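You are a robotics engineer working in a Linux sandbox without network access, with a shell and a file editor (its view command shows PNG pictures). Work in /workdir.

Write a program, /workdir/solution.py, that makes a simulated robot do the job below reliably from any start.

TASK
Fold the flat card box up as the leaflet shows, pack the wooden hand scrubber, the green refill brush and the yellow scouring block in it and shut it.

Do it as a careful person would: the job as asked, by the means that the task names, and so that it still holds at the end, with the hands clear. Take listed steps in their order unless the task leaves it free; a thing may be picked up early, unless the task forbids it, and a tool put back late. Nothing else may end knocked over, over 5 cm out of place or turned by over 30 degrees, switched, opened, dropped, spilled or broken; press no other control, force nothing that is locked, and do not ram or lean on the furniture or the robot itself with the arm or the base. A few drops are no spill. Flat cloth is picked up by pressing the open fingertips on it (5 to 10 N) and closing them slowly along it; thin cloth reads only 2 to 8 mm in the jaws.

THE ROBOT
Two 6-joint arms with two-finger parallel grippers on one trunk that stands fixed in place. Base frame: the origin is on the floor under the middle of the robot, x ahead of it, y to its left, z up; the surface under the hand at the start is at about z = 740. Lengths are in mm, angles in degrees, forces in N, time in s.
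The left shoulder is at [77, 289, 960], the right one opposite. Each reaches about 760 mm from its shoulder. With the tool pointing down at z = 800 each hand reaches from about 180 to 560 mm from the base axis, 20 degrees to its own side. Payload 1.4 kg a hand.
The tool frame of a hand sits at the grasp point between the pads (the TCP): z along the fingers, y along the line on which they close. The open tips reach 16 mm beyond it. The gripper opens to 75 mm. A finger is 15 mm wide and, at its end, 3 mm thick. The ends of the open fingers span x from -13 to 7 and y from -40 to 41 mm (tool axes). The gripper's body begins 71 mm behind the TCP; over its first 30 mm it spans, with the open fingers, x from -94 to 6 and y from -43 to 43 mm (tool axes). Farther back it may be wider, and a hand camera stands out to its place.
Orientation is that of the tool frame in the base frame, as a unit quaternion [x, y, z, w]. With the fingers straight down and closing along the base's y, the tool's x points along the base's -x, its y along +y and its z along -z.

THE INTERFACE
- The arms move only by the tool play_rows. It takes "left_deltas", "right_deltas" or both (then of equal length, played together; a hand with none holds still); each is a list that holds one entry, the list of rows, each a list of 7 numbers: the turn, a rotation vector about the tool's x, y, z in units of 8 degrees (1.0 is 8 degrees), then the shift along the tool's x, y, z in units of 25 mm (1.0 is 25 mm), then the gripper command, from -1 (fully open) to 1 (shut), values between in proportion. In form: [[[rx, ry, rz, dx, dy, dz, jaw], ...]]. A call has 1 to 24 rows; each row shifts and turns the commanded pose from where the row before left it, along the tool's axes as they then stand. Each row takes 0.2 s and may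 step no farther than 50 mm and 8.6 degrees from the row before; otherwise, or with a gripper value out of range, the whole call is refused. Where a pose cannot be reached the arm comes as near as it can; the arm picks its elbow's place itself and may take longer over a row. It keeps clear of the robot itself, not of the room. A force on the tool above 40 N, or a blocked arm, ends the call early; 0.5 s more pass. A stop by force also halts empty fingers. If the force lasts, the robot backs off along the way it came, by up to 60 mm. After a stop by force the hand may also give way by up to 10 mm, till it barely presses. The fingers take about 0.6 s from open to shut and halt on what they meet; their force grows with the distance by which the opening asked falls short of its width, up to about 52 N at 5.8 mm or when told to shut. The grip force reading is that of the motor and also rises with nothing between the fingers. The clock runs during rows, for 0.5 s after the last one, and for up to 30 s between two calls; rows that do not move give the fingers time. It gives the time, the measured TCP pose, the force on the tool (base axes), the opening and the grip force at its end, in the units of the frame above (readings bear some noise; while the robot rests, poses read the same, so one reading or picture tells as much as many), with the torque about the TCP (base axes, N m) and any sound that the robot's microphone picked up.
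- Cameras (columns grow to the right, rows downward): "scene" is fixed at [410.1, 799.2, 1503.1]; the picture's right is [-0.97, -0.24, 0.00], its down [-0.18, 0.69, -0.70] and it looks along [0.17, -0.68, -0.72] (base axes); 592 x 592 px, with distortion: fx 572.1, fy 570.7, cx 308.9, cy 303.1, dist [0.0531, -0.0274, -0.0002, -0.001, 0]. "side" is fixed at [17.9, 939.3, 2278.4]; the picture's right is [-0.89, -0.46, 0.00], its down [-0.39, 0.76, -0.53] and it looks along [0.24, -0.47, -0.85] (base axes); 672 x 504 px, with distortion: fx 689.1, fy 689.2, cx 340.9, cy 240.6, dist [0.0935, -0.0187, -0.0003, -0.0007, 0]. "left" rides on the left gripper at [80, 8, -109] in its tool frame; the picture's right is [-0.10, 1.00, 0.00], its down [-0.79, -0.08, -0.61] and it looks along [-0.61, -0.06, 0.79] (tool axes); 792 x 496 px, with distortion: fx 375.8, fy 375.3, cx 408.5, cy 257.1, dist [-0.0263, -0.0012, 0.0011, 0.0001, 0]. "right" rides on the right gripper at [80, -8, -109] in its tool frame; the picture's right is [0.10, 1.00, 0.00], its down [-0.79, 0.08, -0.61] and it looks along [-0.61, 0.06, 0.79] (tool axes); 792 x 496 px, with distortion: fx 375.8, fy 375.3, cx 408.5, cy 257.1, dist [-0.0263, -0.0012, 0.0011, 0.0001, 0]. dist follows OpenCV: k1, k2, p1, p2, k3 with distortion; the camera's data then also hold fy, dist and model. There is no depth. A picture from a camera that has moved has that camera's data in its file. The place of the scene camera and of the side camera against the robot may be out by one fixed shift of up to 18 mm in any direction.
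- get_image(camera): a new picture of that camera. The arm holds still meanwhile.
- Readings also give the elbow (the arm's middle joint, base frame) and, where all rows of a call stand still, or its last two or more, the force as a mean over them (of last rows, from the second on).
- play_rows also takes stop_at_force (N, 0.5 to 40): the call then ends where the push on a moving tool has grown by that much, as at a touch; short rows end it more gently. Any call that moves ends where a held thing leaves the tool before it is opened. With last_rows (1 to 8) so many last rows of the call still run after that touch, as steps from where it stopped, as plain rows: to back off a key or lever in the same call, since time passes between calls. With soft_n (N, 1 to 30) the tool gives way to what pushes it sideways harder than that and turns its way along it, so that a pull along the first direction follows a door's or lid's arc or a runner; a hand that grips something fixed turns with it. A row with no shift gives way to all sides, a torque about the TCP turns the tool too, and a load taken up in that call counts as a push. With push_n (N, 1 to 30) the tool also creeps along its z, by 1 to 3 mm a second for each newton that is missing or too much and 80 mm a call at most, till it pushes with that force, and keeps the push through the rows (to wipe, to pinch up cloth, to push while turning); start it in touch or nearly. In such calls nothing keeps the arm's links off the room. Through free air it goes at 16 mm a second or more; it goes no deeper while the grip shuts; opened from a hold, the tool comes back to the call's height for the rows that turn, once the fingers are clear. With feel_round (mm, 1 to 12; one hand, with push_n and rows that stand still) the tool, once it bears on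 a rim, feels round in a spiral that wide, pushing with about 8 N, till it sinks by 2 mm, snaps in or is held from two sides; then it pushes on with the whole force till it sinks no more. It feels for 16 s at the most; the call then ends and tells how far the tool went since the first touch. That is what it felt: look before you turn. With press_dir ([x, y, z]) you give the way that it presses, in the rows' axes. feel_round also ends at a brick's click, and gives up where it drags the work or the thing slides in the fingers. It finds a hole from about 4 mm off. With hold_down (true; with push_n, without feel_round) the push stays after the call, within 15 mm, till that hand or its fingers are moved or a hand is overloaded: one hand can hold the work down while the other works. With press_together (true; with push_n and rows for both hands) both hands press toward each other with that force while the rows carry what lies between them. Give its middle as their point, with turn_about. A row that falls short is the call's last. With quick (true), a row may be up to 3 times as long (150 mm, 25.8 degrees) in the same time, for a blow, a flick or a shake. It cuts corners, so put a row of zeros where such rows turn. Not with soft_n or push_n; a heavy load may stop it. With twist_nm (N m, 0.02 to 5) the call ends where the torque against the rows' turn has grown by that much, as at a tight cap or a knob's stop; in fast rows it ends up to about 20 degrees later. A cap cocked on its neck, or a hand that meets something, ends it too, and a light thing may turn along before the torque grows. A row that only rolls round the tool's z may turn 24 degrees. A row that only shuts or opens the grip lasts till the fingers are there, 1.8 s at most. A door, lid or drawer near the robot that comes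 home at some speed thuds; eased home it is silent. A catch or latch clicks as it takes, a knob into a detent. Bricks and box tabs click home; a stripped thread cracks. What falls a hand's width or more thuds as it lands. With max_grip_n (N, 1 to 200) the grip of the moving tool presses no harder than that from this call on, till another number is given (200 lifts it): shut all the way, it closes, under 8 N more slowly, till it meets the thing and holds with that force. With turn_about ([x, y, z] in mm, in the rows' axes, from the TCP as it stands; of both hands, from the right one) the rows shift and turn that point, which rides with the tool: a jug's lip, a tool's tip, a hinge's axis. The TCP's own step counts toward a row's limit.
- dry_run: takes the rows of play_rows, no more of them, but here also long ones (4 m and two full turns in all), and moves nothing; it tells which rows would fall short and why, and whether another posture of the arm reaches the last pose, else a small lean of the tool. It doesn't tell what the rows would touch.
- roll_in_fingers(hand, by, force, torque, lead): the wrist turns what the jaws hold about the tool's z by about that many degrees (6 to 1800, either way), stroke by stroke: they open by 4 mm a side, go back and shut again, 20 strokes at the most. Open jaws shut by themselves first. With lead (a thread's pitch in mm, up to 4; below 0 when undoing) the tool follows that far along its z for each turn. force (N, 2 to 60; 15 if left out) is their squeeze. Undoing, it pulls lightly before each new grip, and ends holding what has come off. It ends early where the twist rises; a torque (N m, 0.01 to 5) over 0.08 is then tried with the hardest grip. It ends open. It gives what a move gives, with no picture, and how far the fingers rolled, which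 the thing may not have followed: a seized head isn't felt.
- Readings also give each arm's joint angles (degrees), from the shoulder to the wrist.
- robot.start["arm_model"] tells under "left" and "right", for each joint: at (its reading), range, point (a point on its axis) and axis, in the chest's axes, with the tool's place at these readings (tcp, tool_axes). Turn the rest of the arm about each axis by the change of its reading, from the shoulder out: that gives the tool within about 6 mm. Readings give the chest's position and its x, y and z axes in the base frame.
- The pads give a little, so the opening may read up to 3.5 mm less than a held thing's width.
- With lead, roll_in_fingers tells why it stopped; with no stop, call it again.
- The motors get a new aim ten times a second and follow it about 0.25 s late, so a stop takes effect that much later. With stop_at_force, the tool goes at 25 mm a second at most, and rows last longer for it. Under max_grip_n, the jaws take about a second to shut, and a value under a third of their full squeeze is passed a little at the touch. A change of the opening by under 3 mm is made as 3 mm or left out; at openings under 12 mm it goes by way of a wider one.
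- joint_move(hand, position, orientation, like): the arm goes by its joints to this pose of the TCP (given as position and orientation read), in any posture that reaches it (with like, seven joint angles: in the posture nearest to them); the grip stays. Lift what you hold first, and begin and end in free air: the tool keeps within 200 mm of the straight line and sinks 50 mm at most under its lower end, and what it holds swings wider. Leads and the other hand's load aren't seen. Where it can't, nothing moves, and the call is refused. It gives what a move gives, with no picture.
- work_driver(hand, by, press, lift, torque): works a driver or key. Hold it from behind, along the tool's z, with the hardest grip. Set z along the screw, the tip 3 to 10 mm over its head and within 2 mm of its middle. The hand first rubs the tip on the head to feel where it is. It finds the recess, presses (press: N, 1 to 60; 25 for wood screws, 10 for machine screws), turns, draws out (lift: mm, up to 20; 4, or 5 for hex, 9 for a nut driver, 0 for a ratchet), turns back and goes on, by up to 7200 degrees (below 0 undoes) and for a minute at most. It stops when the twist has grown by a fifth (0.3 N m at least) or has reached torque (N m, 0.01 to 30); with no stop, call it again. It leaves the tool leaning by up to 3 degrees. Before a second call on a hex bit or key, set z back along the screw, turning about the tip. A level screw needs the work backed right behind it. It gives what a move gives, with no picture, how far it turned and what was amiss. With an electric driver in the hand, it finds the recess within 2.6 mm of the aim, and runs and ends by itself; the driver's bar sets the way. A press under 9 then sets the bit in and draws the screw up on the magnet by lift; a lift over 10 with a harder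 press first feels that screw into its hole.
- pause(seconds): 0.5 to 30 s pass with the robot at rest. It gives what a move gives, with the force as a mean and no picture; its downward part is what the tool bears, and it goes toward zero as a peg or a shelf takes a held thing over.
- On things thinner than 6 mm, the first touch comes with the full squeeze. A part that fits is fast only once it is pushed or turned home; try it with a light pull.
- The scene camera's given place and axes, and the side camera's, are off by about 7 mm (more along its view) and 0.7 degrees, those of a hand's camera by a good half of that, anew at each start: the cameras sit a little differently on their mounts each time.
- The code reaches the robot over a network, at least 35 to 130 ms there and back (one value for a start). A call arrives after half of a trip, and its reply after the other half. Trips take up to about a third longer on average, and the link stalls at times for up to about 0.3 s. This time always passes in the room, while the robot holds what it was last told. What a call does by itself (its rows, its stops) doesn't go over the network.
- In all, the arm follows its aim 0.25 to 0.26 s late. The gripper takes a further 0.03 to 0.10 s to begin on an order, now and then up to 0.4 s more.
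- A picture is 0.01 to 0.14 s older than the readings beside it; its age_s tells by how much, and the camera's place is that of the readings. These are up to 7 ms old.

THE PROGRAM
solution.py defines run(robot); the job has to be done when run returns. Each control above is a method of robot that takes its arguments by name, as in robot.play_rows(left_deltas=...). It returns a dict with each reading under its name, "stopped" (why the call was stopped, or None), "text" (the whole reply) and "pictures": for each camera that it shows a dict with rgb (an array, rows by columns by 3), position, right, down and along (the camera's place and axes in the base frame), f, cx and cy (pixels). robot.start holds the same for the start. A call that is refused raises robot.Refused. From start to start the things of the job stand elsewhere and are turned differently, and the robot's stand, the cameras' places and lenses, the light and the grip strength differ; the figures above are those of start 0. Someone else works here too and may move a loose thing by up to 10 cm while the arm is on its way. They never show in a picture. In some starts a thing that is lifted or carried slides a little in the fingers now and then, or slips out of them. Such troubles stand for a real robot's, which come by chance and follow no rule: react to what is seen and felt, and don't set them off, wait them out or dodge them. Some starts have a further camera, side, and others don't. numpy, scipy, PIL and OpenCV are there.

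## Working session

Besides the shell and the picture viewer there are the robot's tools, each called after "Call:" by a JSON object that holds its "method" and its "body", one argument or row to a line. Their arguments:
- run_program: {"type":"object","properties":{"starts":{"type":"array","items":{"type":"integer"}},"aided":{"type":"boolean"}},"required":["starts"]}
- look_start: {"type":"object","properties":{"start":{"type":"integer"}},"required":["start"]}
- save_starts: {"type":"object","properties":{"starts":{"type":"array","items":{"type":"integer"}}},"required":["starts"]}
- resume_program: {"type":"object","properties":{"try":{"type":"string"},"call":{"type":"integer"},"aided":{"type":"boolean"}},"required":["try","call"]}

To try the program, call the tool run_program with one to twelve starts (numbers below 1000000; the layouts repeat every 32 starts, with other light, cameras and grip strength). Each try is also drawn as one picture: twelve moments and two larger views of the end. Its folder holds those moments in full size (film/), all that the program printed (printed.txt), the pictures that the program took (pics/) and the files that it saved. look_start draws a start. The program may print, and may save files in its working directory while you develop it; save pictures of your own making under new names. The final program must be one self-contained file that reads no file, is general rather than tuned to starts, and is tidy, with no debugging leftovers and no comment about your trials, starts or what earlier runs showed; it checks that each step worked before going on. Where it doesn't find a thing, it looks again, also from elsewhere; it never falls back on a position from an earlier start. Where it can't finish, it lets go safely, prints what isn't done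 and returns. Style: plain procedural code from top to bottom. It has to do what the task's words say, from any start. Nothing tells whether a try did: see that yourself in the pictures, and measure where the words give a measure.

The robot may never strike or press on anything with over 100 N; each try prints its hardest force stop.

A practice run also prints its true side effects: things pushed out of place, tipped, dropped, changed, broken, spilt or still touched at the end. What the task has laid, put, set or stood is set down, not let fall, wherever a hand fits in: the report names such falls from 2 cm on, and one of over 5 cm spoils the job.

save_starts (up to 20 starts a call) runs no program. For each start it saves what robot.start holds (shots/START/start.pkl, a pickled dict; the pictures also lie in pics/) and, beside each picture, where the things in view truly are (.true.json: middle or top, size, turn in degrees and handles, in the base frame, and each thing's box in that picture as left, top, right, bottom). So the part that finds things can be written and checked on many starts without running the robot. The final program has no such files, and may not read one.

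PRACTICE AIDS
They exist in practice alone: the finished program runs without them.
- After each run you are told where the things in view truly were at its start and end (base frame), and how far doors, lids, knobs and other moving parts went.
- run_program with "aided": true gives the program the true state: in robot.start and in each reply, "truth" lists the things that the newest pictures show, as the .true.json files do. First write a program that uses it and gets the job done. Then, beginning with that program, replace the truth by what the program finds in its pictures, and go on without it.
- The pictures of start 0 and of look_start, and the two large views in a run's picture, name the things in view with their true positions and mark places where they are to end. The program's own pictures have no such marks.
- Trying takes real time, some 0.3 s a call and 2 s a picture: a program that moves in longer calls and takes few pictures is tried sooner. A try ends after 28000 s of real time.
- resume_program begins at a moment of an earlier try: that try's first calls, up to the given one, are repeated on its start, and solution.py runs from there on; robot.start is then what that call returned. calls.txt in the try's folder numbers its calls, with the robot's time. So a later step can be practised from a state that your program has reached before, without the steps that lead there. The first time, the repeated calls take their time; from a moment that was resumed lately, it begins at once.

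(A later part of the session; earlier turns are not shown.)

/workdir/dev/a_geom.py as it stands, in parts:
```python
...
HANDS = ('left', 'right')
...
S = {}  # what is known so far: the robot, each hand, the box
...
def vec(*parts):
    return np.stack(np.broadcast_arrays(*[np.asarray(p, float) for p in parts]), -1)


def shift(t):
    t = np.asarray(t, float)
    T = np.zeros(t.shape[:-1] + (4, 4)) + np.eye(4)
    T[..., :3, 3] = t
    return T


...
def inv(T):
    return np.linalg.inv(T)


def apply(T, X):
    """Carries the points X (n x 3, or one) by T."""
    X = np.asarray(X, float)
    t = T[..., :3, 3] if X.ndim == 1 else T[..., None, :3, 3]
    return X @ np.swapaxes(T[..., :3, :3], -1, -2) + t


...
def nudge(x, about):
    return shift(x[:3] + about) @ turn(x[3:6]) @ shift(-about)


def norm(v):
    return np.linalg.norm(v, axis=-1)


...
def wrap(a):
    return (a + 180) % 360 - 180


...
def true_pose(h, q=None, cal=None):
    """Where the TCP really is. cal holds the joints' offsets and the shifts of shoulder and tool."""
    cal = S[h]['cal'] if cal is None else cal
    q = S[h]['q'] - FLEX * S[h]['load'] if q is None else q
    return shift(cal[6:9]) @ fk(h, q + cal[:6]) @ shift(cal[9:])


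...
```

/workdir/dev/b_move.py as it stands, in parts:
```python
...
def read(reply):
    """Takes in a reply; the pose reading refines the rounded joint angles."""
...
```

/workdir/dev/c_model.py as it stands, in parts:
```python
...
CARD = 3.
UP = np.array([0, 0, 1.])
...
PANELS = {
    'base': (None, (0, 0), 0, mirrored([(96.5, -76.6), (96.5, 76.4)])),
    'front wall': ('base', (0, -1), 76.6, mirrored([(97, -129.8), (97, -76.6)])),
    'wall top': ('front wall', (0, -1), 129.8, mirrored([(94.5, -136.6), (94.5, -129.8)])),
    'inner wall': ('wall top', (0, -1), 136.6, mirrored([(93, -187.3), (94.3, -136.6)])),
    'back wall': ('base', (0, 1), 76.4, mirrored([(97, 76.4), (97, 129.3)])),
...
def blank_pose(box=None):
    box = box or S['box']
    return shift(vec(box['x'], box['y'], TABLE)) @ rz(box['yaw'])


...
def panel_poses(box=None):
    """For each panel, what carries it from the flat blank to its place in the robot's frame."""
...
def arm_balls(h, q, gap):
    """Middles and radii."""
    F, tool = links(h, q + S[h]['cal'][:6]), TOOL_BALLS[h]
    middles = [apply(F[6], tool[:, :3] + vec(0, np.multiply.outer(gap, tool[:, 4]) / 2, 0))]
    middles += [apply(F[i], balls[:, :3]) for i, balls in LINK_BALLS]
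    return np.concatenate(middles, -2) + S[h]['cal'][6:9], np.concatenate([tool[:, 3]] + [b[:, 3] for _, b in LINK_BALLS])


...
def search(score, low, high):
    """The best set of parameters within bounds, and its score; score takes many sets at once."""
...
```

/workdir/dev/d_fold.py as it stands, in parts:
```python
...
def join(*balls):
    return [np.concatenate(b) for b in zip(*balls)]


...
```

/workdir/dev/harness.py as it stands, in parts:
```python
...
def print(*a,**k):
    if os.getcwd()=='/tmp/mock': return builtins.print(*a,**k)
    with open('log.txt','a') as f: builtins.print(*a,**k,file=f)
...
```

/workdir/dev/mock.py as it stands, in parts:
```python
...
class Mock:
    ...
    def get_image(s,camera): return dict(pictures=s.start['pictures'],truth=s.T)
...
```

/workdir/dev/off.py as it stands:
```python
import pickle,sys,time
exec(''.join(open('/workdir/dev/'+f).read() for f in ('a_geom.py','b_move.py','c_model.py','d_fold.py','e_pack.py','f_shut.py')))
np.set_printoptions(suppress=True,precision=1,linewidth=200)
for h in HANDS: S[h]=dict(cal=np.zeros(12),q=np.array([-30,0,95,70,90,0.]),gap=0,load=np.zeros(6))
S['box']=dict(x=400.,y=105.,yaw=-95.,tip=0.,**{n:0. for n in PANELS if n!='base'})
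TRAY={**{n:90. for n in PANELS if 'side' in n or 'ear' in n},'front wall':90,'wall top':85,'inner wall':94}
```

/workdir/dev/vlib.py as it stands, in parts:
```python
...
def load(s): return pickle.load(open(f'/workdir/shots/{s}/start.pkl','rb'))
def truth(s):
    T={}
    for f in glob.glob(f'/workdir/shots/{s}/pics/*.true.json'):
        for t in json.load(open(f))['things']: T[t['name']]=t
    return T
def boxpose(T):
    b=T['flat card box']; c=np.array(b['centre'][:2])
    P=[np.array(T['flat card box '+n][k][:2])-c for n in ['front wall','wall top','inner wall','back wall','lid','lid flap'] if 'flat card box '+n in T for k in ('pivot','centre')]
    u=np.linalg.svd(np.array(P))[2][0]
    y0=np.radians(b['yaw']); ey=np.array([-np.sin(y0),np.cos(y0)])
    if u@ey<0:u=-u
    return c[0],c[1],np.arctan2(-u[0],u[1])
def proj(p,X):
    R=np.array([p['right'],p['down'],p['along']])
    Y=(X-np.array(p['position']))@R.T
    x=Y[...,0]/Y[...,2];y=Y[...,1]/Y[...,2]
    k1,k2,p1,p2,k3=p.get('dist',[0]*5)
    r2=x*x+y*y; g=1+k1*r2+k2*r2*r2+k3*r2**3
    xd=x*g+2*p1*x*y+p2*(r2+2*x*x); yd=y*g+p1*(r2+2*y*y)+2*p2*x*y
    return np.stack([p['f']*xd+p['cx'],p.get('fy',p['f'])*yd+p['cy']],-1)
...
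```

View /tmp/a.png

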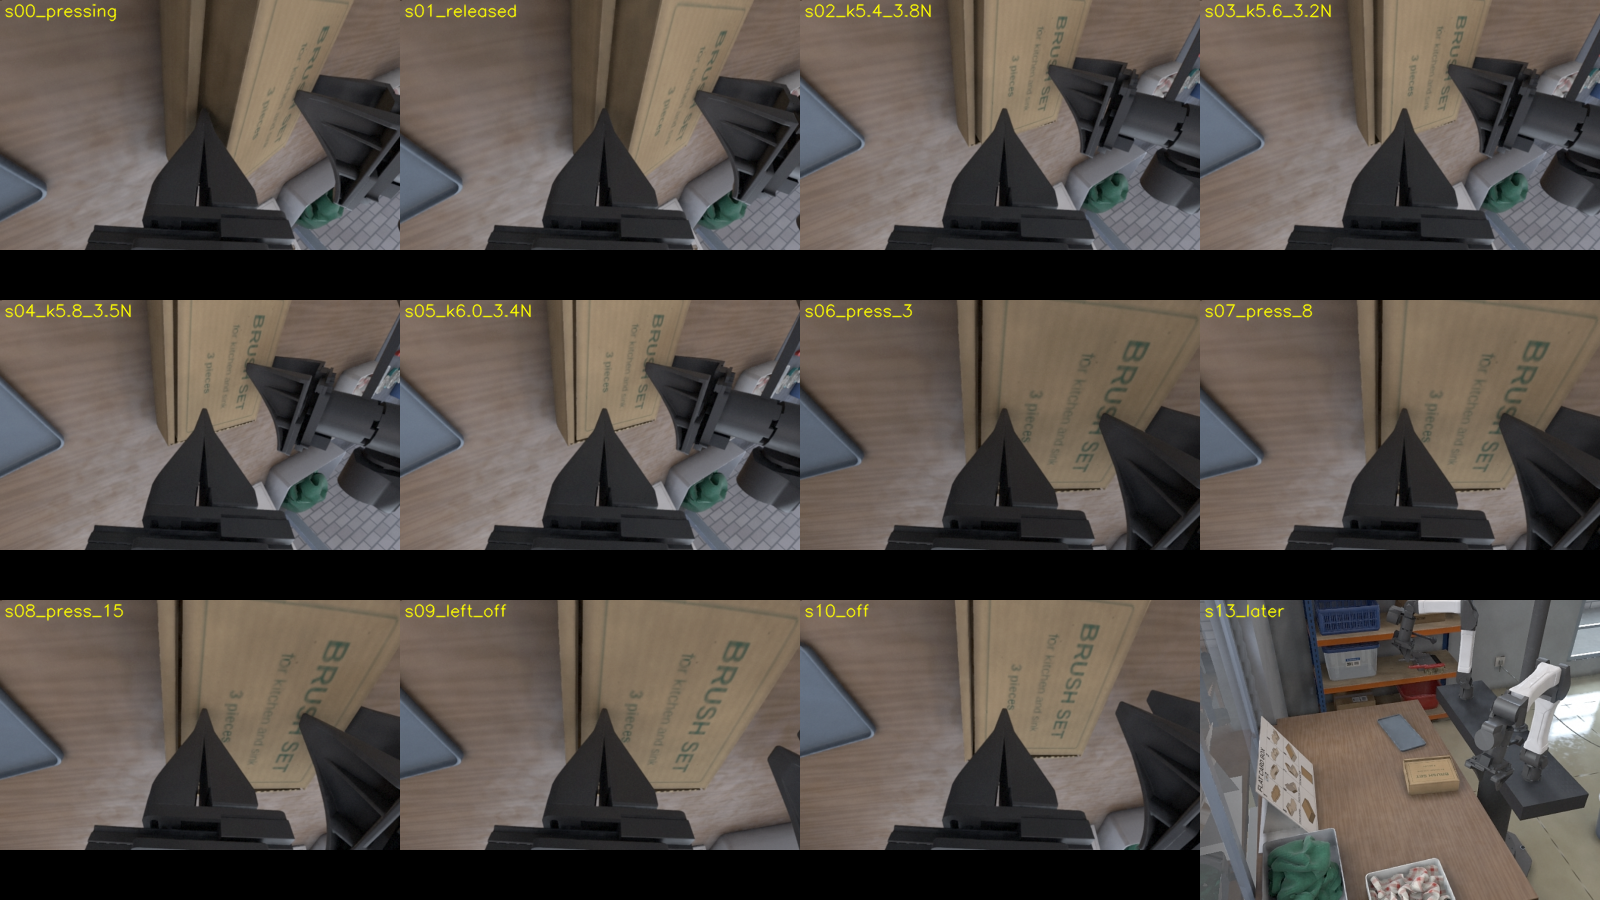

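```bash
cd /workdir
grep -rilE "click|sound|heard|thud" runs/*/log.txt runs/*/calls.txt runs/*/printed.txt 2>/dev/null | head; grep -h ODD runs/*/log.txt | cut -c1-250 | sort | uniq -c | sort -rn | head; tail -3 runs/052_start12/calls.txt | cut -c1-300; ls runs/052_start12 | head -30; du -sh runs; df -h . | tail -1
```

```text
runs/043_start12/log.txt
      5 ODD ["right joints allow a turn about the tool's z of: [60.0, -30.0]"] ['stopped', 'text', 't', "right joints allow a turn about the tool's z of", 'truth', 'pictures']
      4 ODD ["right joints allow a turn about the tool's z of: [60.0, -20.0]"] ['stopped', 'text', 't', "right joints allow a turn about the tool's z of", 'truth', 'pictures']
      3 ODD ["right joints allow a turn about the tool's z of: [60.0, -10.0]"] ['stopped', 'text', 't', "right joints allow a turn about the tool's z of", 'truth', 'pictures']
      2 ODD ["right joints allow a turn about the tool's z of: [120.0, -120.0]"] ['stopped', 'text', 't', "right joints allow a turn about the tool's z of", 'truth', 'pictures']
      1 ODD ['heard: click, click'] ['stopped', 'text', 't', "right joints allow a turn about the tool's z of", 'heard', 'truth', 'pictures']
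1047 1647.7 s pause
1048 1647.7 s get_image
1049 1648.8 s pause
calls.txt
ck_shut.pkl
film
film.png
log.txt
pics
printed.txt
s00_pressing.png
s01_released.png
s02_k5.4_3.8N.png
s03_k5.6_3.2N.png
s04_k5.8_3.5N.png
s05_k6.0_3.4N.png
s06_press_3.png
s07_press_8.png
s08_press_15.png
s09_left_off.png
s10_off.png
s11_later.png
s12_later.png
s13_later.png
solution.py
869M	runs
/dev/vda        252G  2.8G   79G   4% /
```

```bash
cd /workdir && cat runs/043_start12/log.txt | cut -c1-220
```

```text
around box [413, 132, 742] -12.0 t0 LS=90 RS=90 LB=90 RB=87 FW=90 WT=70 IW=109 tip [ -0.5 -74.4  29.9] F [-1.8 -0.1 -1.8]
shut 9.0 9N box [412, 130, 743] -12.0 t0 LS=90 RS=90 LB=90 RB=87 FW=90 WT=70 IW=110 tip [ -0.7 -74.8  32. ] F [-1.5 -2.6  1. ]
ODD ['heard: click, click'] ['stopped', 'text', 't', "right joints allow a turn about the tool's z of", 'heard', 'truth', 'pictures']
grip 10 push 10 gap 9.3 12N box [413, 129, 742] -12.0 t0 LS=90 RS=90 LB=90 RB=87 FW=90 WT=81 IW=100 tip [  0.3 -74.5  28.3] F [ 2.   4.1 14.8]
grip 10 push 20 gap 9.3 10N box [413, 128, 741] -12.0 t0 LS=90 RS=90 LB=89 RB=87 FW=90 WT=83 IW=97 tip [  2.1 -73.9   6.5] F [ 0.4  1.3 17.3]
grip 7 push 20 gap 9.3 10N box [413, 128, 741] -12.0 t0 LS=90 RS=90 LB=89 RB=87 FW=90 WT=83 IW=97 tip [  2.2 -73.6   6.5] F [ 1.8  4.3 18.2]
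grip 5 push 20 gap 9.0 8N box [413, 128, 742] -12.0 t0 LS=90 RS=90 LB=89 RB=87 FW=90 WT=83 IW=97 tip [  2.1 -73.8   6.5] F [-0.9  1.9 18.3]
open box [413, 128, 742] -12.0 t0 LS=90 RS=90 LB=89 RB=87 FW=90 WT=83 IW=96 tip [  2.3 -74.6   9. ] F [-2.5 -2.6 -1. ]
press 8 box [413, 128, 742] -12.0 t0 LS=90 RS=90 LB=89 RB=87 FW=90 WT=83 IW=96 tip [ -0.2 -74.4  57.9] F [ 4.7  3.9 11.1]
press 15 box [413, 128, 742] -12.0 t0 LS=90 RS=90 LB=89 RB=87 FW=90 WT=83 IW=96 tip [ -0.3 -72.9  58.4] F [-2.5 -6.1 16.2]
press 22 box [413, 128, 742] -12.0 t0 LS=90 RS=90 LB=89 RB=87 FW=90 WT=85 IW=94 tip [  0.1 -73.5  58.2] F [ 0.8 -0.3 23.8]
done box [413, 128, 742] -12.0 t0 LS=90 RS=90 LB=89 RB=87 FW=90 WT=85 IW=94 MOVED [413. 128. -12.   0.] tip [  6.5 -58.5 104.1] F [ 0.5 -0.5  1.6]
CHECKPOINT seated 944.2
```

```bash
cd /workdir/dev
cat top.py; python3 - <<'E'
from vlib import *
W=np.zeros((4*300,8*250,3),np.uint8)
for s in range(32):
    st=load(s); p=st['pictures']['scene']
    X,Y=np.meshgrid(np.linspace(1100,0,300),np.linspace(700,-550,250),indexing='ij')
    Y=np.broadcast_to(np.linspace(650,-450,250),X.shape)
    X=np.broadcast_to(np.linspace(1250,-70,300)[:,None],X.shape)
    uv=proj(p,np.stack([X,Y,0*X+740],-1)).astype(np.float32)
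    im=cv2.remap(cv2.GaussianBlur(p['rgb'],(0,0),.8),uv[...,0],uv[...,1],cv2.INTER_LINEAR)[...,::-1].copy()
    for x in (200,400,600,800): 
        for y in (-200,0,200,400): cv2.circle(im,(int((650-y)/4.418),int((1250-x)/4.415)),1,(0,0,255) if y==0 else (255,255,0),-1)
    cv2.putText(im,str(s)+('+' if 'side' in st['pictures'] else ''),(3,16),0,.6,(0,255,255),2)
    W[s//8*300:s//8*300+300,s%8*250:s%8*250+250]=im
cv2.imwrite('/tmp/a.png',W)
E
```

```text
import sys
from vlib import *
def top(n,cam,k=.36):
    s=load(n); p=s['pictures'][cam]
    xs=np.arange(1000,50,-1/k); ys=np.arange(750,-550,-1/k)
    Y,X=np.meshgrid(ys,xs); uv=proj(p,np.stack([X,Y,X*0+742],-1)).astype(np.float32)
    im=cv2.remap(p['rgb'][...,::-1],uv[...,0],uv[...,1],cv2.INTER_LINEAR); im=(255*(im/255.)**.7).astype(np.uint8)
    P=lambda x,y:(int((750-y)*k),int((1000-x)*k))
    for y in (300,-300): cv2.circle(im,P(60,y),int(530*k),(0,255,255),1)
    cv2.putText(im,str(n),(4,20),0,.7,(0,0,255),2)
    return im
N=[int(a) for a in sys.argv[2:]]; ims=[top(n,sys.argv[1]) for n in N]
cv2.imwrite('/tmp/a.png',np.vstack([np.hstack(ims[i:i+4]) for i in range(0,len(ims),4)]))
```

View /tmp/a.png

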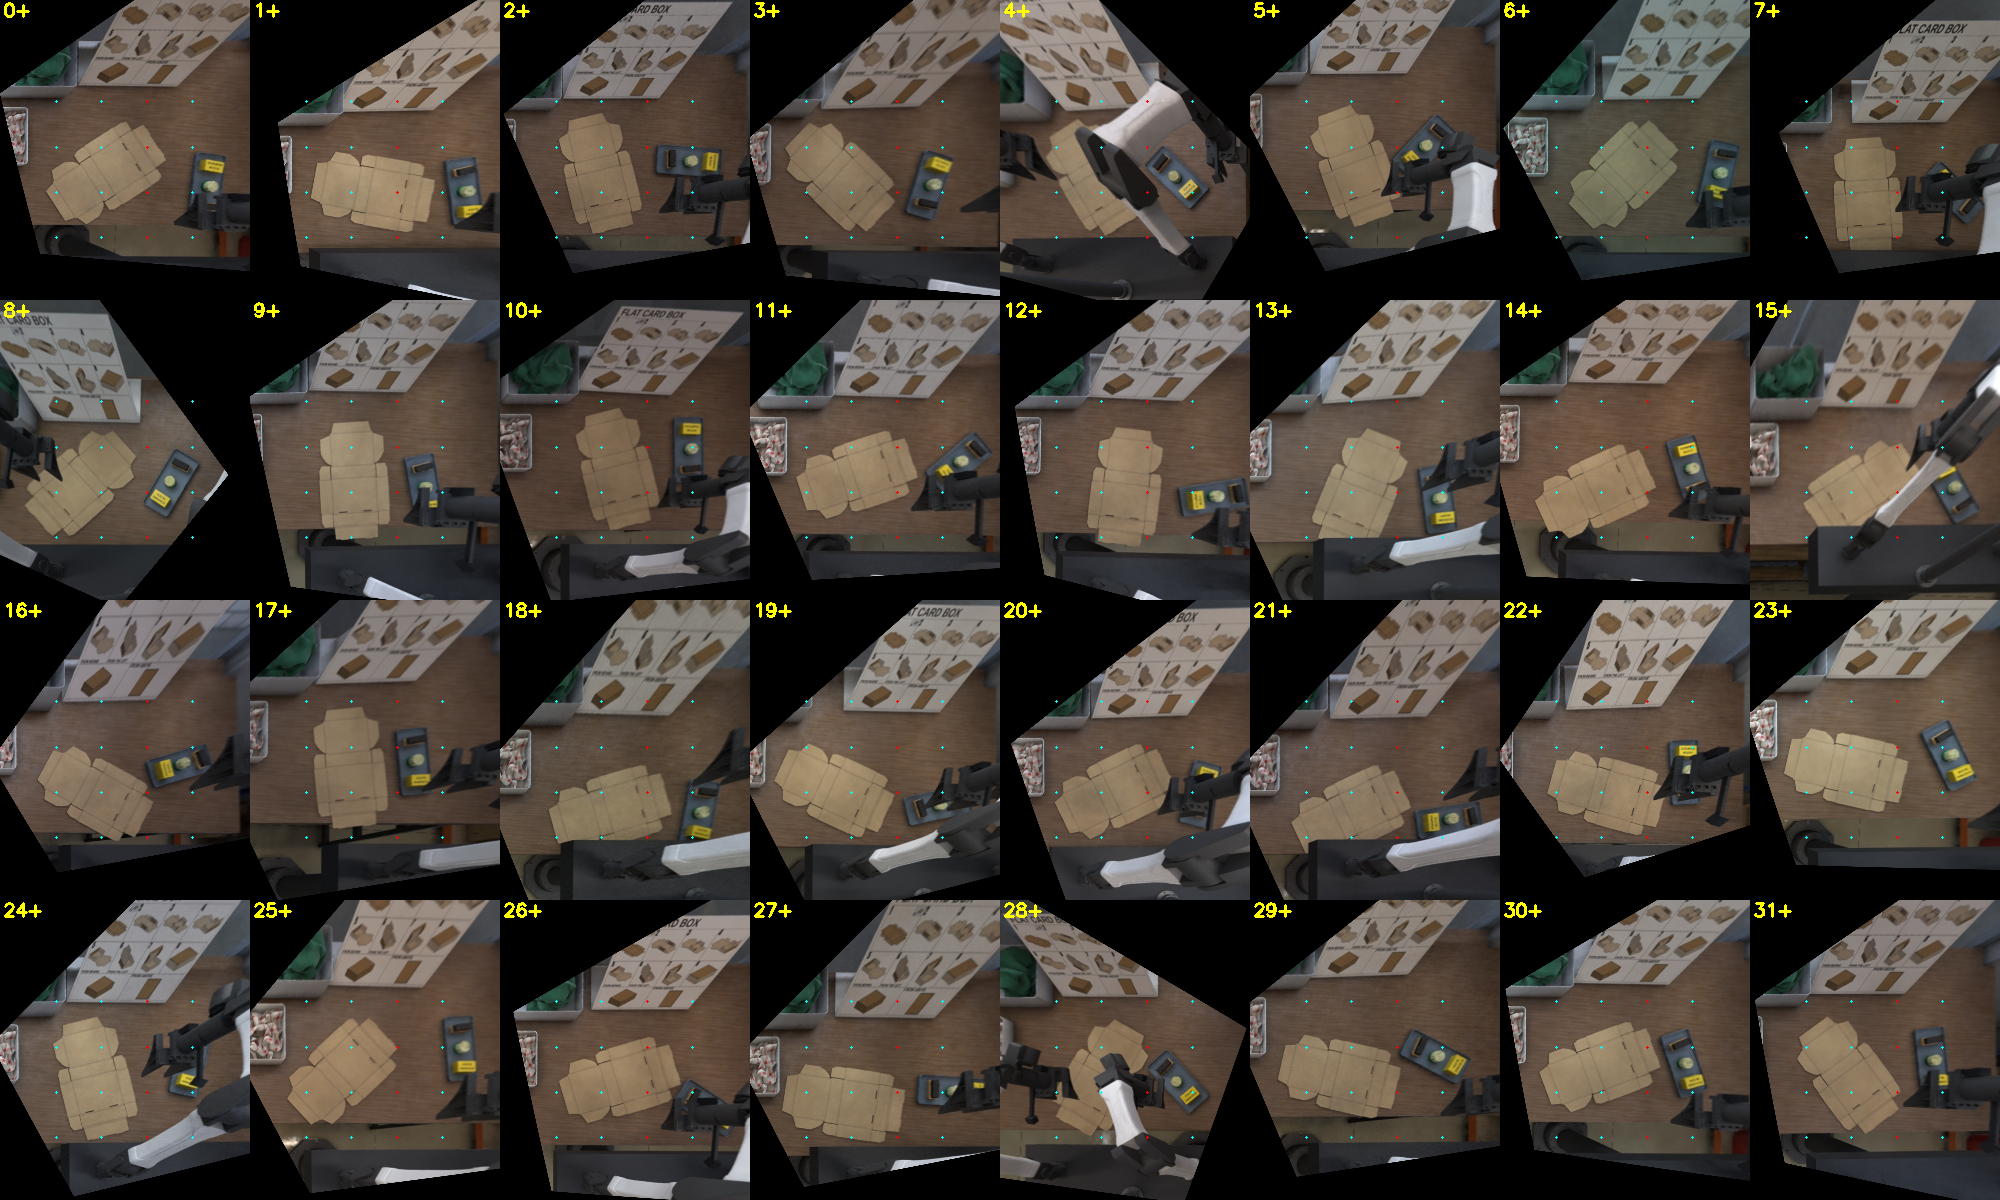

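```bash
cd /workdir/dev && ls ../runs/049_start12/pics | head -4; cat ../runs/049_start12/pics/$(ls ../runs/049_start12/pics | grep json | grep -v true| head -1); python3 - <<'E'
from vlib import *
import glob
ims=[]
F=['../runs/049_start12/s05_left.png',sorted(glob.glob('../runs/047_start12/s*done*'))[0],sorted(glob.glob('../runs/028_start12/s*done*'))[-1]]
A=[cv2.imread(f)[...,::-1] for f in F]+[load(s)['pictures']['left']['rgb'] for s in (6,17,25)]
for rgb in A:
    L=np.log(cv2.GaussianBlur(rgb.astype(np.float32),(0,0),1)+8)
    c=L[...,1]-.45*L[...,0]-.55*L[...,2]
    g=np.clip((c+.08)/.25*255,0,255).astype(np.uint8)
    ims.append(cv2.resize(np.vstack([rgb[...,::-1],cv2.cvtColor(g,cv2.COLOR_GRAY2BGR)]),(520,650),interpolation=cv2.INTER_AREA))
cv2.imwrite('/tmp/a.png',np.vstack([np.hstack(ims[:3]),np.hstack(ims[3:])]))
E
```

```text
1001_scene.json
1001_scene.png
1002_side.json
1002_side.png
{"position": [363.0, 691.9, 1410.9], "right": [-0.9843, -0.1764, 0.0], "down": [-0.1206, 0.6733, -0.7295], "along": [0.1286, -0.718, -0.684], "f": 449.1, "cx": 308.9, "cy": 303.1, "fy": 448.0, "dist": [0.0531, -0.0274, -0.0002, -0.001, 0], "model": "radial", "age_s": 0.078}
```

View /tmp/a.png

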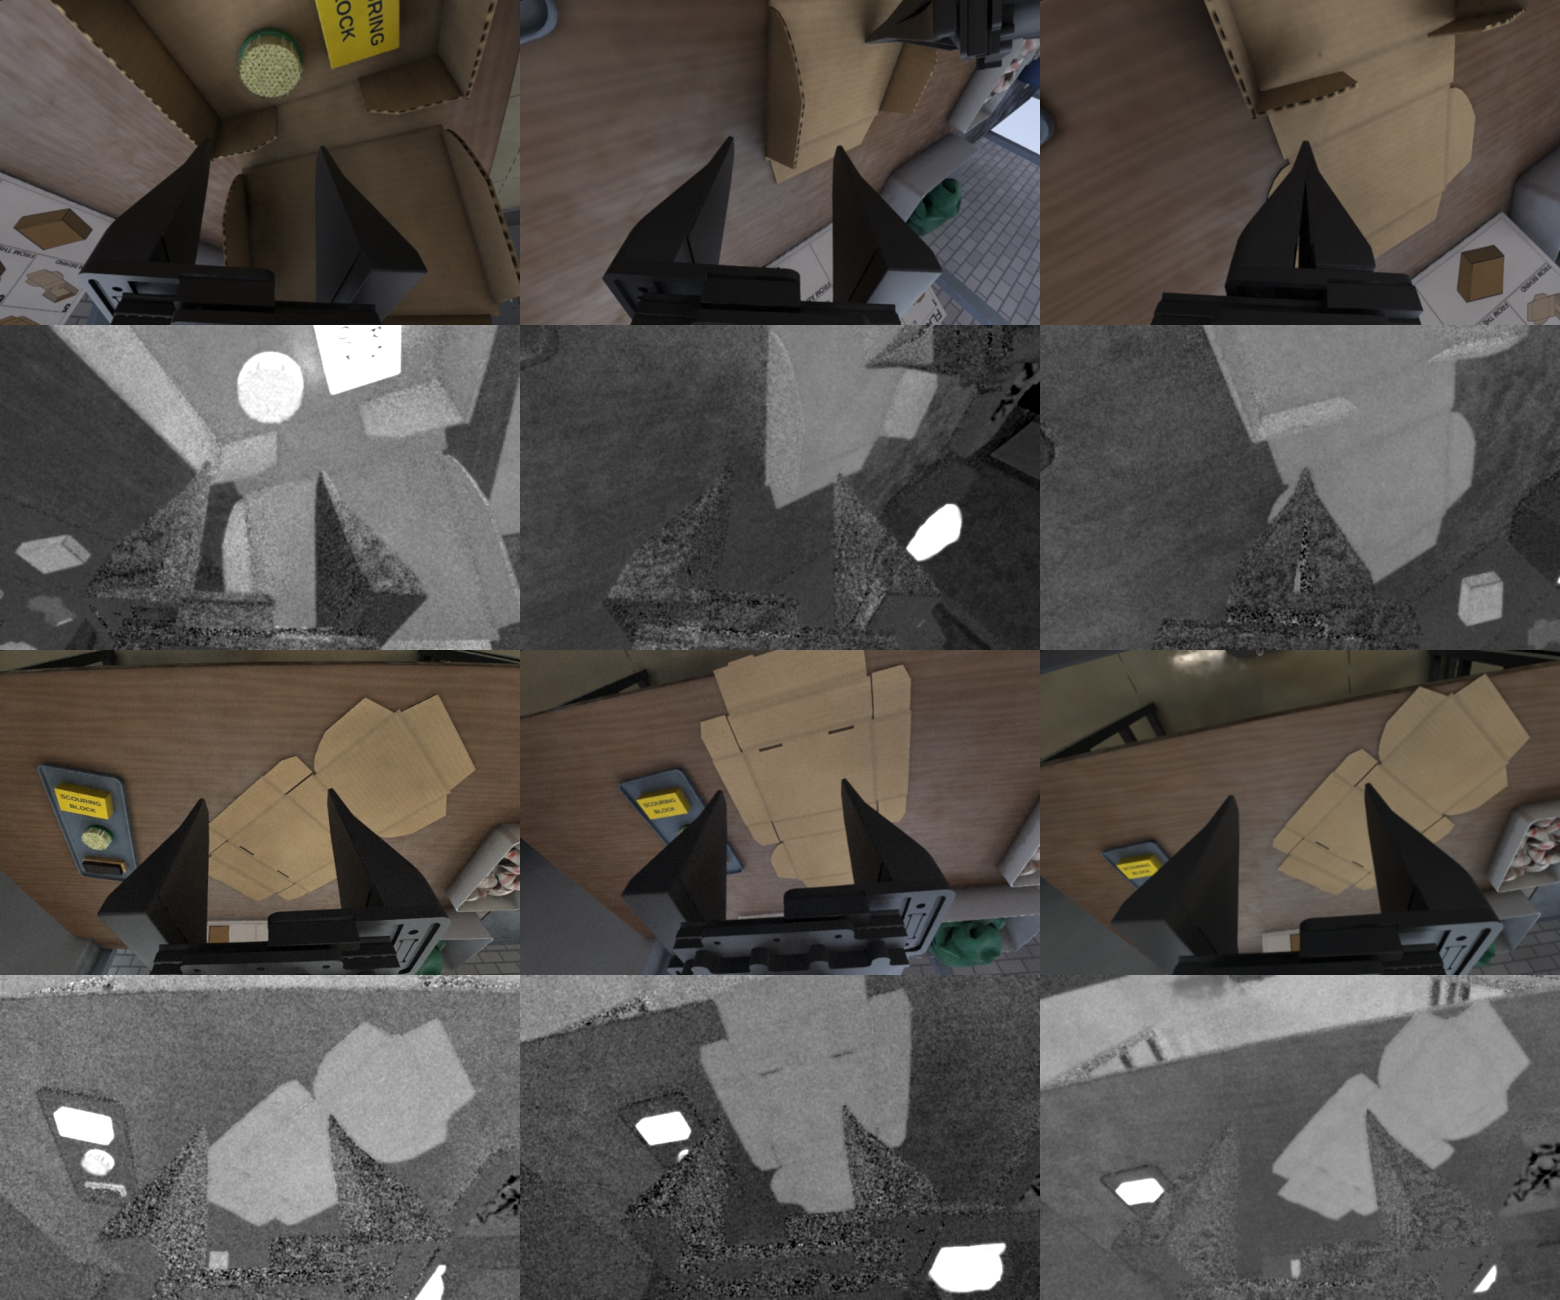

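```bash
cd /workdir/dev
cat > g_see.py <<'E'


# ---------------------------------------------------------------- pictures

def camera_pose(picture):
    T = shift(picture['position'])
    T[:3, :3] = Rotation.from_matrix(np.transpose([picture[axis] for axis in ('right', 'down', 'along')])).as_matrix()
    return T


def pixels(view, X, pose=None):
    """Where points appear in a view."""
    X = apply(inv(view['pose'] if pose is None else pose), X)
    x, y = np.moveaxis(np.clip(X[..., :2] / np.maximum(X[..., 2:], 1), -2, 2), -1, 0)
    k1, k2, p1, p2, k3 = view.get('dist', [0] * 5)
    r2 = np.minimum(x * x + y * y, 2)
    gain = 1 + r2 * (k1 + r2 * (k2 + r2 * k3))
    return vec(view['f'] * (x * gain + 2 * p1 * x * y + p2 * (r2 + 2 * x * x)) + view['cx'],
               view.get('fy', view['f']) * (y * gain + 2 * p2 * x * y + p1 * (r2 + 2 * y * y)) + view['cy'])


def sample(image, at):
    return map_coordinates(image, [at[..., 1], at[..., 0]], order=1)


def make_view(picture, pose):
    """Adds the brightness, two colour measures that shade leaves alone, and where no arm is in the way."""
    red, green, blue = np.moveaxis(np.log(cv2.GaussianBlur(picture['rgb'].astype(np.float32), (0, 0), .9) + 8), -1, 0)
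    view = dict(picture, pose=pose, light=green, warm=red - green, tone=green - .45 * red - .55 * blue)
    view['open'] = np.pad(np.ones(np.array(red.shape) - 6, np.float32), 3)
    for h in HANDS:
        middles, radii = arm_balls(h, S[h]['q'], S[h]['gap'])
        for X, at, r in zip(apply(inv(pose), middles), pixels(view, middles), radii):
            if X[2] > r + 30 and norm(X[:2]) < 1.6 * X[2]:
                cv2.circle(view['open'], at.astype(int).tolist(), int(view['f'] * (r + 6) / X[2]) + 2, 0, -1)
    return view


def take_view(h):
    picture = S['robot'].get_image(camera=h)['pictures'][h]
    return dict(make_view(picture, true_pose(h) @ S[h]['mount']), hand=h, q=S[h]['q'])


def peak(strength, offsets):
    """For each row, the place and the height of its highest hump."""
    top = strength.max(1)
    weights = np.maximum(strength - .6 * top[:, None], 0) * (np.abs(offsets - offsets[strength.argmax(1), None]) < 3)
    return weights @ offsets / (weights.sum(1) + 1e-9), top


def robust_step(J, miss, scale, sigma, prior, spread):
    """The step that best takes out these misses and the priors' misses, heedless of outliers, with its covariance."""
    step = np.zeros(len(prior))
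    for widen in (3, 2, 1.4, 1, 1, 1):
        weights = 1 / (1 + ((miss - J @ step) / (scale * widen))**2)**2 / sigma**2
        covariance = inv(J.T @ (J * weights[:, None]) + np.diag(spread**-2.))
        step = covariance @ (J.T @ (weights * miss) + prior / spread**2)
    return step, covariance


# ---------------------------------------------------------------- finding the box in pictures

def panel_model(name):
    """The planes that bound a panel, and points with their directions along its rim."""
    corners = np.c_[PANELS[name][3], np.zeros(len(PANELS[name][3]))]
    planes, points, ways = [(0, 0, 1, -CARD), (0, 0, -1, 0)], [], []
    for a, b in zip(corners, np.roll(corners, -1, 0)):
        way = (b - a) / norm(b - a)
        planes.append((way[1], -way[0], 0, way[0] * a[1] - way[1] * a[0]))
        for X in a + np.arange(4, norm(b - a) - 3, 7)[:, None] * way:
            on_tab = X[1] < -187 and 33 < abs(X[0]) < 74
            if not on_tab:
                points.append(X)
                ways.append(way)
    return np.array(planes, float), np.array(points), np.array(ways)


MODELS = {name: panel_model(name) for name in PANELS}


def cast(eye, targets, poses):
    """How far along the way from the eye to each target the box is met (1 at the target), and its normal there."""
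    depth, normals = np.full(len(targets), np.inf), np.zeros((len(targets), 3))
    for name, T in poses.items():
        planes = MODELS[name][0] @ inv(T)
        rate = (targets - eye) @ planes[:, :3].T + 1e-9
        t = -(planes[:, :3] @ eye + planes[:, 3]) / rate
        enter = np.where(rate < 0, t, 0)
        near = enter.max(1)
        met = (near < np.where(rate > 0, t, np.inf).min(1)) & (near < depth)
        depth[met], normals[met] = near[met], planes[enter[met].argmax(1), :3]
    return depth, normals


def box_edges(view, box, names=PANELS):
    """Points of the box's edges that a view should show: their panel, place on the blank, place in the room, the way
    across the edge (outward on the silhouette), and whether they are on the silhouette."""
    poses, eye = panel_poses(box), view['pose'][:3, 3]
    rims = [(name, z) for name in names for z in (0, CARD / 2, CARD)]
    panel = np.concatenate([[list(PANELS).index(name)] * len(MODELS[name][1]) for name, _ in rims])
    flat = np.vstack([MODELS[name][1] + z * UP for name, z in rims])
    X = np.vstack([apply(poses[name], MODELS[name][1] + z * UP) for name, z in rims])
    across = np.cross(X - eye, np.vstack([MODELS[name][2] @ poses[name][:3, :3].T for name, _ in rims]))
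    steep = norm(across) / norm(X - eye) > .25
    across /= norm(across)[:, None]
    shown = steep & (sample(view['open'], pixels(view, X)) > .99)
    panel, flat, X, across = panel[shown], flat[shown], X[shown], across[shown]
    depth, normals = cast(eye, (X + np.multiply.outer([-4, -.4, .4, 4], across)).reshape(-1, 3), poses)
    met, normals = np.isfinite(depth).reshape(4, -1), normals.reshape(4, -1, 3)
    behind = (np.minimum(depth, 9).reshape(4, -1) - 1) * norm(X - eye)
    middle = flat[:, 2] == CARD / 2
    outer = ~middle & (met[0] == met[1]) & (met[2] == met[3]) & (met[1] != met[2])
    inner = middle & met.all(0) & (np.abs(behind[1:3].min(0)) < 5) & ((normals[0] * normals[3]).sum(1) < .8)
    across[met[3]] *= -1
    return [part[outer | inner] for part in (panel, flat, X, across, outer)]


def edge_profiles(view, X, across, outer, reach):
    """The edges' pixels and normals, offsets along these, and how strong an edge there is at each (1 is plain)."""
    at = pixels(view, X)
    normal = pixels(view, X + across) - at
    normal /= norm(normal)[:, None]
    offsets = np.arange(-reach - 2, reach + 2.1, .5)
    grid = at[:, None] + offsets[:, None] * normal[:, None] + np.multiply.outer([-2, 0, 2], normal[:, None, ::-1] * [1, -1])
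    tone, light, free = (sample(view[key], grid).mean(0) for key in ('tone', 'light', 'open'))
    strength = np.where(outer[:, None], (tone[:, :-8] - tone[:, 8:]) / .06, np.abs(light[:, :-8] - light[:, 8:]) / .2)
    return at, normal, offsets[4:-4], strength * (np.minimum(free[:, :-8], free[:, 8:]) > .99)


def fit_box(views, box, spreads, camera_spread=(1.5, .3), reaches=(14, 10, 7, 5, 4, 4)):
    """Adjusts the named values of the box's state, each within its spread, and the cameras' poses to the pictures.
    Gives the state, the cameras' poses, the covariance and, for each view, which silhouette points were found."""
    keys, prior = list(spreads), np.array([box[key] for key in spreads], float)
    n, about = len(keys), np.array([0, 0, 150.])
    spread = np.r_[list(spreads.values()), np.tile(np.repeat(camera_spread, 3), len(views))]
    x = np.zeros(len(spread))
    for reach in reaches:
        varied = {**box, **dict(zip(keys, (prior + x[:n] + np.eye(n + 1, n, -1) * .1).T))}
        poses = np.stack([np.broadcast_to(T, (n + 1, 4, 4)) for T in panel_poses(varied).values()], 1)
        rows, found = [], []
        for i, view in enumerate(views):
            own = slice(n + 6 * i, n + 6 * i + 6)
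            cameras = [view['pose'] @ nudge(x[own] + step, about) for step in np.eye(7, 6, -1) * .1]
            view = dict(view, pose=cameras[0])
            panel, flat, X, across, outer = box_edges(view, {**box, **dict(zip(keys, prior + x[:n]))})
            at, normal, offsets, strength = edge_profiles(view, X, across, outer, reach)
            miss, top = peak(strength * (1 - .3 * (offsets / reach)**2), offsets)
            J = np.zeros((len(X), len(x)))
            moved = np.einsum('knij,nj->kni', poses[1:, panel, :3], np.c_[flat, np.ones(len(X))])
            J[:, :n] = ((pixels(view, moved) - at) * normal).sum(-1).T * 10
            J[:, own] = ((pixels(view, X, np.array(cameras[1:])) - at) * normal).sum(-1).T * 10
            rows.append((J[top > .5], miss[top > .5], np.where(outer, 1, 2.5)[top > .5]))
            found.append(((top > .5) & (np.abs(miss) < 2))[outer])
        J, miss, loose = join(*rows)
        step, covariance = robust_step(J, miss, max(reach / 3, 1.5) * np.sqrt(loose), 1.5 * loose, -x, spread)
        x += step
    cameras = [view['pose'] @ nudge(x[n + 6 * i:n + 6 * i + 6], about) for i, view in enumerate(views)]
    return {**box, **dict(zip(keys, prior + x[:n]))}, cameras, covariance, found


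def scan_angle(views, box, names, angles):
    """The angle, the same for these creases, at which their panels' edges stand out best."""
    moving = [name for name, (parent, *_) in PANELS.items() if name in names or parent in names]
    scores = np.zeros(len(angles))
    for i, angle in enumerate(angles):
        for view in views:
            _, _, X, across, outer = box_edges(view, {**box, **dict.fromkeys(names, angle)}, moving)
            scores[i] += (np.minimum(edge_profiles(view, X, across, outer, 3)[3].max(1, initial=0), 1.2) - .45).sum()
    return angles[scores.argmax()]


def locate_box(views, box, shifts, turns):
    """The state, of those shifted and turned by so much, whose silhouette parts card from table best."""
    probes = []
    for view in views:
        eye, poses = view['pose'][:3, 3], panel_poses(box)
        X = apply(blank_pose(box), np.mgrid[-210:211:15, -250:381:15, 3:4].reshape(3, -1).T)
        met = np.isfinite(cast(eye, X, poses)[0]).reshape(29, -1).astype(np.uint8)
        band = cv2.morphologyEx(met, cv2.MORPH_GRADIENT, np.ones((5, 5))).ravel() > 0
        probes.append((apply(inv(blank_pose(box)), X[band]), met.ravel()[band] * 2. - 1))

    def score(P):
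        total = 0
        for view, (X, sign) in zip(views, probes):
            at = pixels(view, apply(blank_pose(dict(zip(('x', 'y', 'yaw'), P.T))), X))
            tone, free = sample(view['tone'], at), sample(view['open'], at) * (sample(view['light'], at) > 3.7)
            level = (tone * free).sum(1, keepdims=True) / (free.sum(1, keepdims=True) + 1)
            total = total + (np.clip(tone - level, -.04, .04) * free) @ sign
        return total

    steps = np.arange(-shifts, shifts + 1, 25)
    grid = vec(*np.meshgrid(steps, steps, np.arange(-turns, turns + 1, 10))).reshape(-1, 3) + [box['x'], box['y'], box['yaw']]
    scores = np.concatenate([score(part) for part in np.array_split(grid, len(grid) // 500 + 1)])
    best, _ = max((search(score, P - [25, 25, 10], P + [25, 25, 10]) for P in grid[np.argsort(-scores)[:3]]), key=lambda r: r[1])
    return {**box, 'x': best[0], 'y': best[1], 'yaw': wrap(best[2])}
E
cat > draw.py <<'E'
def overlay(view,box,pose=None):
    v=dict(view,pose=view['pose'] if pose is None else pose)
    im=(255*(v['rgb'][...,::-1]/255.)**.75).astype(np.uint8); im[v['open']<.5]//=2; im=np.ascontiguousarray(im)
    _,_,X,ac,outer=box_edges(v,box)
    for p,o in zip(pixels(v,X),outer): cv2.circle(im,(int(p[0]*8),int(p[1]*8)),10,(0,0,255) if o else (255,255,0),-1,cv2.LINE_AA,3)
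    return im
def sheet(ims,cols=3,w=600,path='/tmp/a.png'):
    ims=[cv2.resize(i,(w,int(i.shape[0]*w/i.shape[1])),interpolation=cv2.INTER_AREA) for i in ims]
    h=max(i.shape[0] for i in ims); W=np.zeros((h*((len(ims)+cols-1)//cols),w*min(cols,len(ims)),3),np.uint8)
    for k,im in enumerate(ims): W[k//cols*h:k//cols*h+im.shape[0],k%cols*w:k%cols*w+w]=im
    cv2.imwrite(path,W)
E
sed -i "s/'f_shut.py')/'f_shut.py','g_see.py','draw.py')/" off.py
cat > t1.py <<'E'
exec(open('/workdir/dev/off.py').read())
from vlib import load,truth,boxpose
ims=[]
for s in range(32):
    st=load(s); read(st)
    for h in HANDS: S[h]['gap']=75
    views=[make_view(st['pictures'][c],camera_pose(st['pictures'][c])) for c in ('scene','left','right')]
    t0=time.time(); x,y,yaw=boxpose(truth(s)); yaw=np.degrees(yaw)
    b=locate_box(views[:2],dict(S['box'],x=430,y=150,yaw=0),225,180); t1=time.time()
    o='%2d coarse %s %.1fs'%(s,np.array([b['x']-x,b['y']-y,wrap(b['yaw']-yaw)]).round(),t1-t0)
    for v in views:
        t1=time.time()
        b1=locate_box([v],b,75,10)
        b2,C,cov,found=fit_box([v],b1,{},(15,3),(20,14,10,7,5,4,4))
        o+=' | %s %d/%d sd %.1f %.1fs'%(np.array([b1['x']-x,b1['y']-y,wrap(b1['yaw']-yaw)]).round(),found[0].sum(),len(found[0]),np.sqrt(np.diag(cov)[:3].max()),time.time()-t1)
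        if s in (4,15): ims.append(overlay(v,b1,C[0]))
    print(o)
sheet(ims)
E
OPENBLAS_NUM_THREADS=1 python3 t1.py
```

```text
 0 coarse [-9. -1. -2.] 2.1s | [-13. -15.  -1.] 138/199 sd 4.2 0.3s | [8. 6. 1.] 124/136 sd 1.4 0.3s | [ 24. -24.   1.] 44/72 sd 10.2 0.2s
 1 coarse [12. -9. -0.] 2.1s | [ 20. -20.  -0.] 190/245 sd 3.1 0.3s | [ 4. -6.  1.] 155/166 sd 0.8 0.3s | [ -2. -12.  -1.] 74/84 sd 1.9 0.2s
 2 coarse [-11.  10.   0.] 2.0s | [-4. -7.  1.] 221/229 sd 4.8 0.3s | [-16.  20.   2.] 151/159 sd 1.8 0.3s | [-7.  5.  1.] 81/83 sd 2.5 0.3s
 3 coarse [ -1. -14.  -1.] 2.1s | [  4. -14.  -0.] 171/218 sd 3.2 0.3s | [-10. -16.  -1.] 192/210 sd 1.6 0.3s | [ 24. -57.  -5.] 65/75 sd 2.2 0.3s
 4 coarse [-10.   2.   1.] 2.0s | [-1. -6. -1.] 102/126 sd 10.5 0.3s | [-17.   6.   0.] 121/132 sd 1.3 0.3s | [ 44. -96.  10.] 2/31 sd 15.0 0.2s
 5 coarse [ 9. -3.  2.] 2.0s | [7. 1. 1.] 159/204 sd 6.5 0.3s | [12. -2.  0.] 109/126 sd 1.9 0.3s | [-8. 15. -1.] 67/68 sd 11.4 0.2s
 6 coarse [-6.  1.  1.] 1.9s | [-20.  -3.  -1.] 222/246 sd 3.7 0.3s | [ -5. -11.  -5.] 130/147 sd 1.2 0.3s | [ 15. -44.  -4.] 71/77 sd 10.7 0.2s
 7 coarse [-6. -6.  2.] 1.9s | [-3. -1.  0.] 144/195 sd 3.9 0.3s | [-7. -6.  4.] 100/111 sd 1.9 0.3s | [-28.   2.  -2.] 74/83 sd 5.3 0.2s
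 8 coarse [-1.  8. -2.] 1.9s | [-5.  9. -1.] 183/207 sd 5.2 0.3s | [31.  4. -2.] 115/144 sd 1.6 0.3s | [-17. -16.  -1.] 40/45 sd 12.4 0.2s
 9 coarse [28.  1.  0.] 1.8s | [27. -9.  2.] 155/206 sd 5.7 0.3s | [-17.   3.   4.] 130/137 sd 2.6 0.3s | [-39. -20. -15.] 43/72 sd 11.1 0.3s
10 coarse [ 20. -18.  -0.] 1.9s | [ 23. -23.   0.] 180/212 sd 8.5 0.3s | [-32.  26.   2.] 138/145 sd 1.5 0.3s | [-29.  41.   6.] 82/87 sd 3.3 0.3s
11 coarse [ 5. -2.  0.] 2.0s | [-11.   3.  -1.] 205/224 sd 4.4 0.3s | [15. -2.  1.] 148/151 sd 1.0 0.3s | [-10. -20.   2.] 32/33 sd 11.0 0.2s
12 coarse [ 3. 14. -7.] 1.9s | [  0. -17.  -1.] 157/208 sd 4.5 0.3s | [ 3. 28. -6.] 137/149 sd 1.2 0.3s | [ 5. -2.  1.] 64/82 sd 5.6 0.3s
13 coarse [ 42. -25.  -4.] 2.0s | [ 34. -42.   1.] 166/203 sd 6.2 0.4s | [-8.  8. -1.] 118/121 sd 2.4 0.3s | [-15.  17.   0.] 87/93 sd 3.0 0.3s
14 coarse [ -3. -14.  -0.] 2.0s | [ -7. -17.  -2.] 204/246 sd 5.2 0.3s | [-26.  -1.   5.] 96/100 sd 2.8 0.3s | [43. -8. -8.] 61/65 sd 4.1 0.3s
15 coarse [ 67. -93. 175.] 2.0s | [  72. -104.  174.] 78/142 sd 14.0 0.3s | [ 60. -79. 176.] 54/152 sd 3.1 0.3s | [  45.  -64. -178.] 24/40 sd 12.9 0.2s
16 coarse [ 3. -4. -0.] 2.1s | [-2.  3.  0.] 172/205 sd 2.7 0.4s | [  2. -10.  -0.] 87/106 sd 1.4 0.3s | [-30.  -4.   7.] 79/81 sd 4.6 0.2s
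17 coarse [  8. -46.  -0.] 2.2s | [ 11. -51.  -0.] 172/198 sd 7.0 0.3s | [-45.  13.   7.] 125/140 sd 2.0 0.3s | [-75. -81.   5.] 46/48 sd 11.2 0.2s
18 coarse [ 16. -14.  -0.] 1.8s | [ 17. -15.  -0.] 134/218 sd 4.0 0.3s | [-16.  19.  -3.] 85/91 sd 2.7 0.2s | [-4. -7.  1.] 58/66 sd 4.1 0.2s
19 coarse [-16.  -7.  -0.] 1.8s | [-8.  2.  0.] 214/227 sd 5.3 0.3s | [-28.  -7.   6.] 173/189 sd 1.2 0.3s | [-16. -10.   0.] 100/110 sd 1.7 0.2s
20 coarse [10. 14.  3.] 1.8s | [ 8. 17.  1.] 201/214 sd 5.5 0.3s | [17.  2.  7.] 115/116 sd 1.4 0.3s | [ 40. -45.  -4.] 1/86 sd 11.6 0.2s
21 coarse [ 5. -0.  0.] 1.8s | [10. -7. -1.] 138/214 sd 5.0 0.3s | [-9. -2.  2.] 101/108 sd 3.7 0.3s | [ 23.  -5. -12.] 56/66 sd 2.9 0.2s
22 coarse [  28.  131. -180.] 1.9s | [ 42. 124. 177.] 77/190 sd 7.5 0.3s | [  26.  131. -179.] 55/151 sd 5.2 0.3s | [ 13. 123. 178.] 30/52 sd 12.9 0.2s
23 coarse [-2. -5. -3.] 1.9s | [21. -1.  1.] 140/199 sd 3.7 0.3s | [-21.   4.   2.] 169/174 sd 1.1 0.3s | [26. 12. -3.] 86/96 sd 3.6 0.3s
24 coarse [ 17. -18.   3.] 1.9s | [ 16. -25.   1.] 219/223 sd 4.6 0.3s | [19. -9.  2.] 117/121 sd 1.4 0.3s | [58. 19. -2.] 23/32 sd 13.6 0.2s
25 coarse [-2. -0.  1.] 2.0s | [-4. 14.  1.] 227/248 sd 4.0 0.3s | [-10.  -7.   4.] 164/177 sd 1.4 0.3s | [-33. -10.   2.] 56/57 sd 9.9 0.2s
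26 coarse [ 6. -4.  3.] 2.0s | [-9. -4. -1.] 206/224 sd 5.8 0.3s | [11. -9.  3.] 133/144 sd 1.1 0.3s | [ -6. -24.   4.] 49/74 sd 11.3 0.3s
27 coarse [ 10. -18.   0.] 2.0s | [  9. -14.   1.] 150/201 sd 4.0 0.4s | [ 11. -18.  -0.] 117/132 sd 0.9 0.3s | [ 6.  4. -5.] 70/75 sd 5.4 0.3s
28 coarse [  3. -17.   1.] 2.0s | [ 9. -5.  0.] 120/157 sd 8.8 0.3s | [-11.  -6.  -3.] 99/121 sd 1.9 0.3s | [-17.   1.   0.] 68/70 sd 4.4 0.3s
29 coarse [ 25. -11.   2.] 1.9s | [35.  2.  2.] 150/202 sd 5.7 0.3s | [ 12. -10.   0.] 177/198 sd 1.2 0.3s | [-40. -11.   5.] 19/21 sd 13.0 0.2s
30 coarse [ 1. -7.  1.] 2.0s | [-8.  6. -1.] 229/247 sd 3.7 0.3s | [ 11. -13.   6.] 125/128 sd 1.1 0.3s | [ 39. -36. -17.] 24/97 sd 7.1 0.2s
31 coarse [13. -2.  2.] 1.9s | [13.  0.  1.] 207/219 sd 3.3 0.3s | [ 12. -13.   5.] 129/134 sd 1.1 0.3s | [35.  2.  0.] 74/76 sd 10.0 0.2s
```

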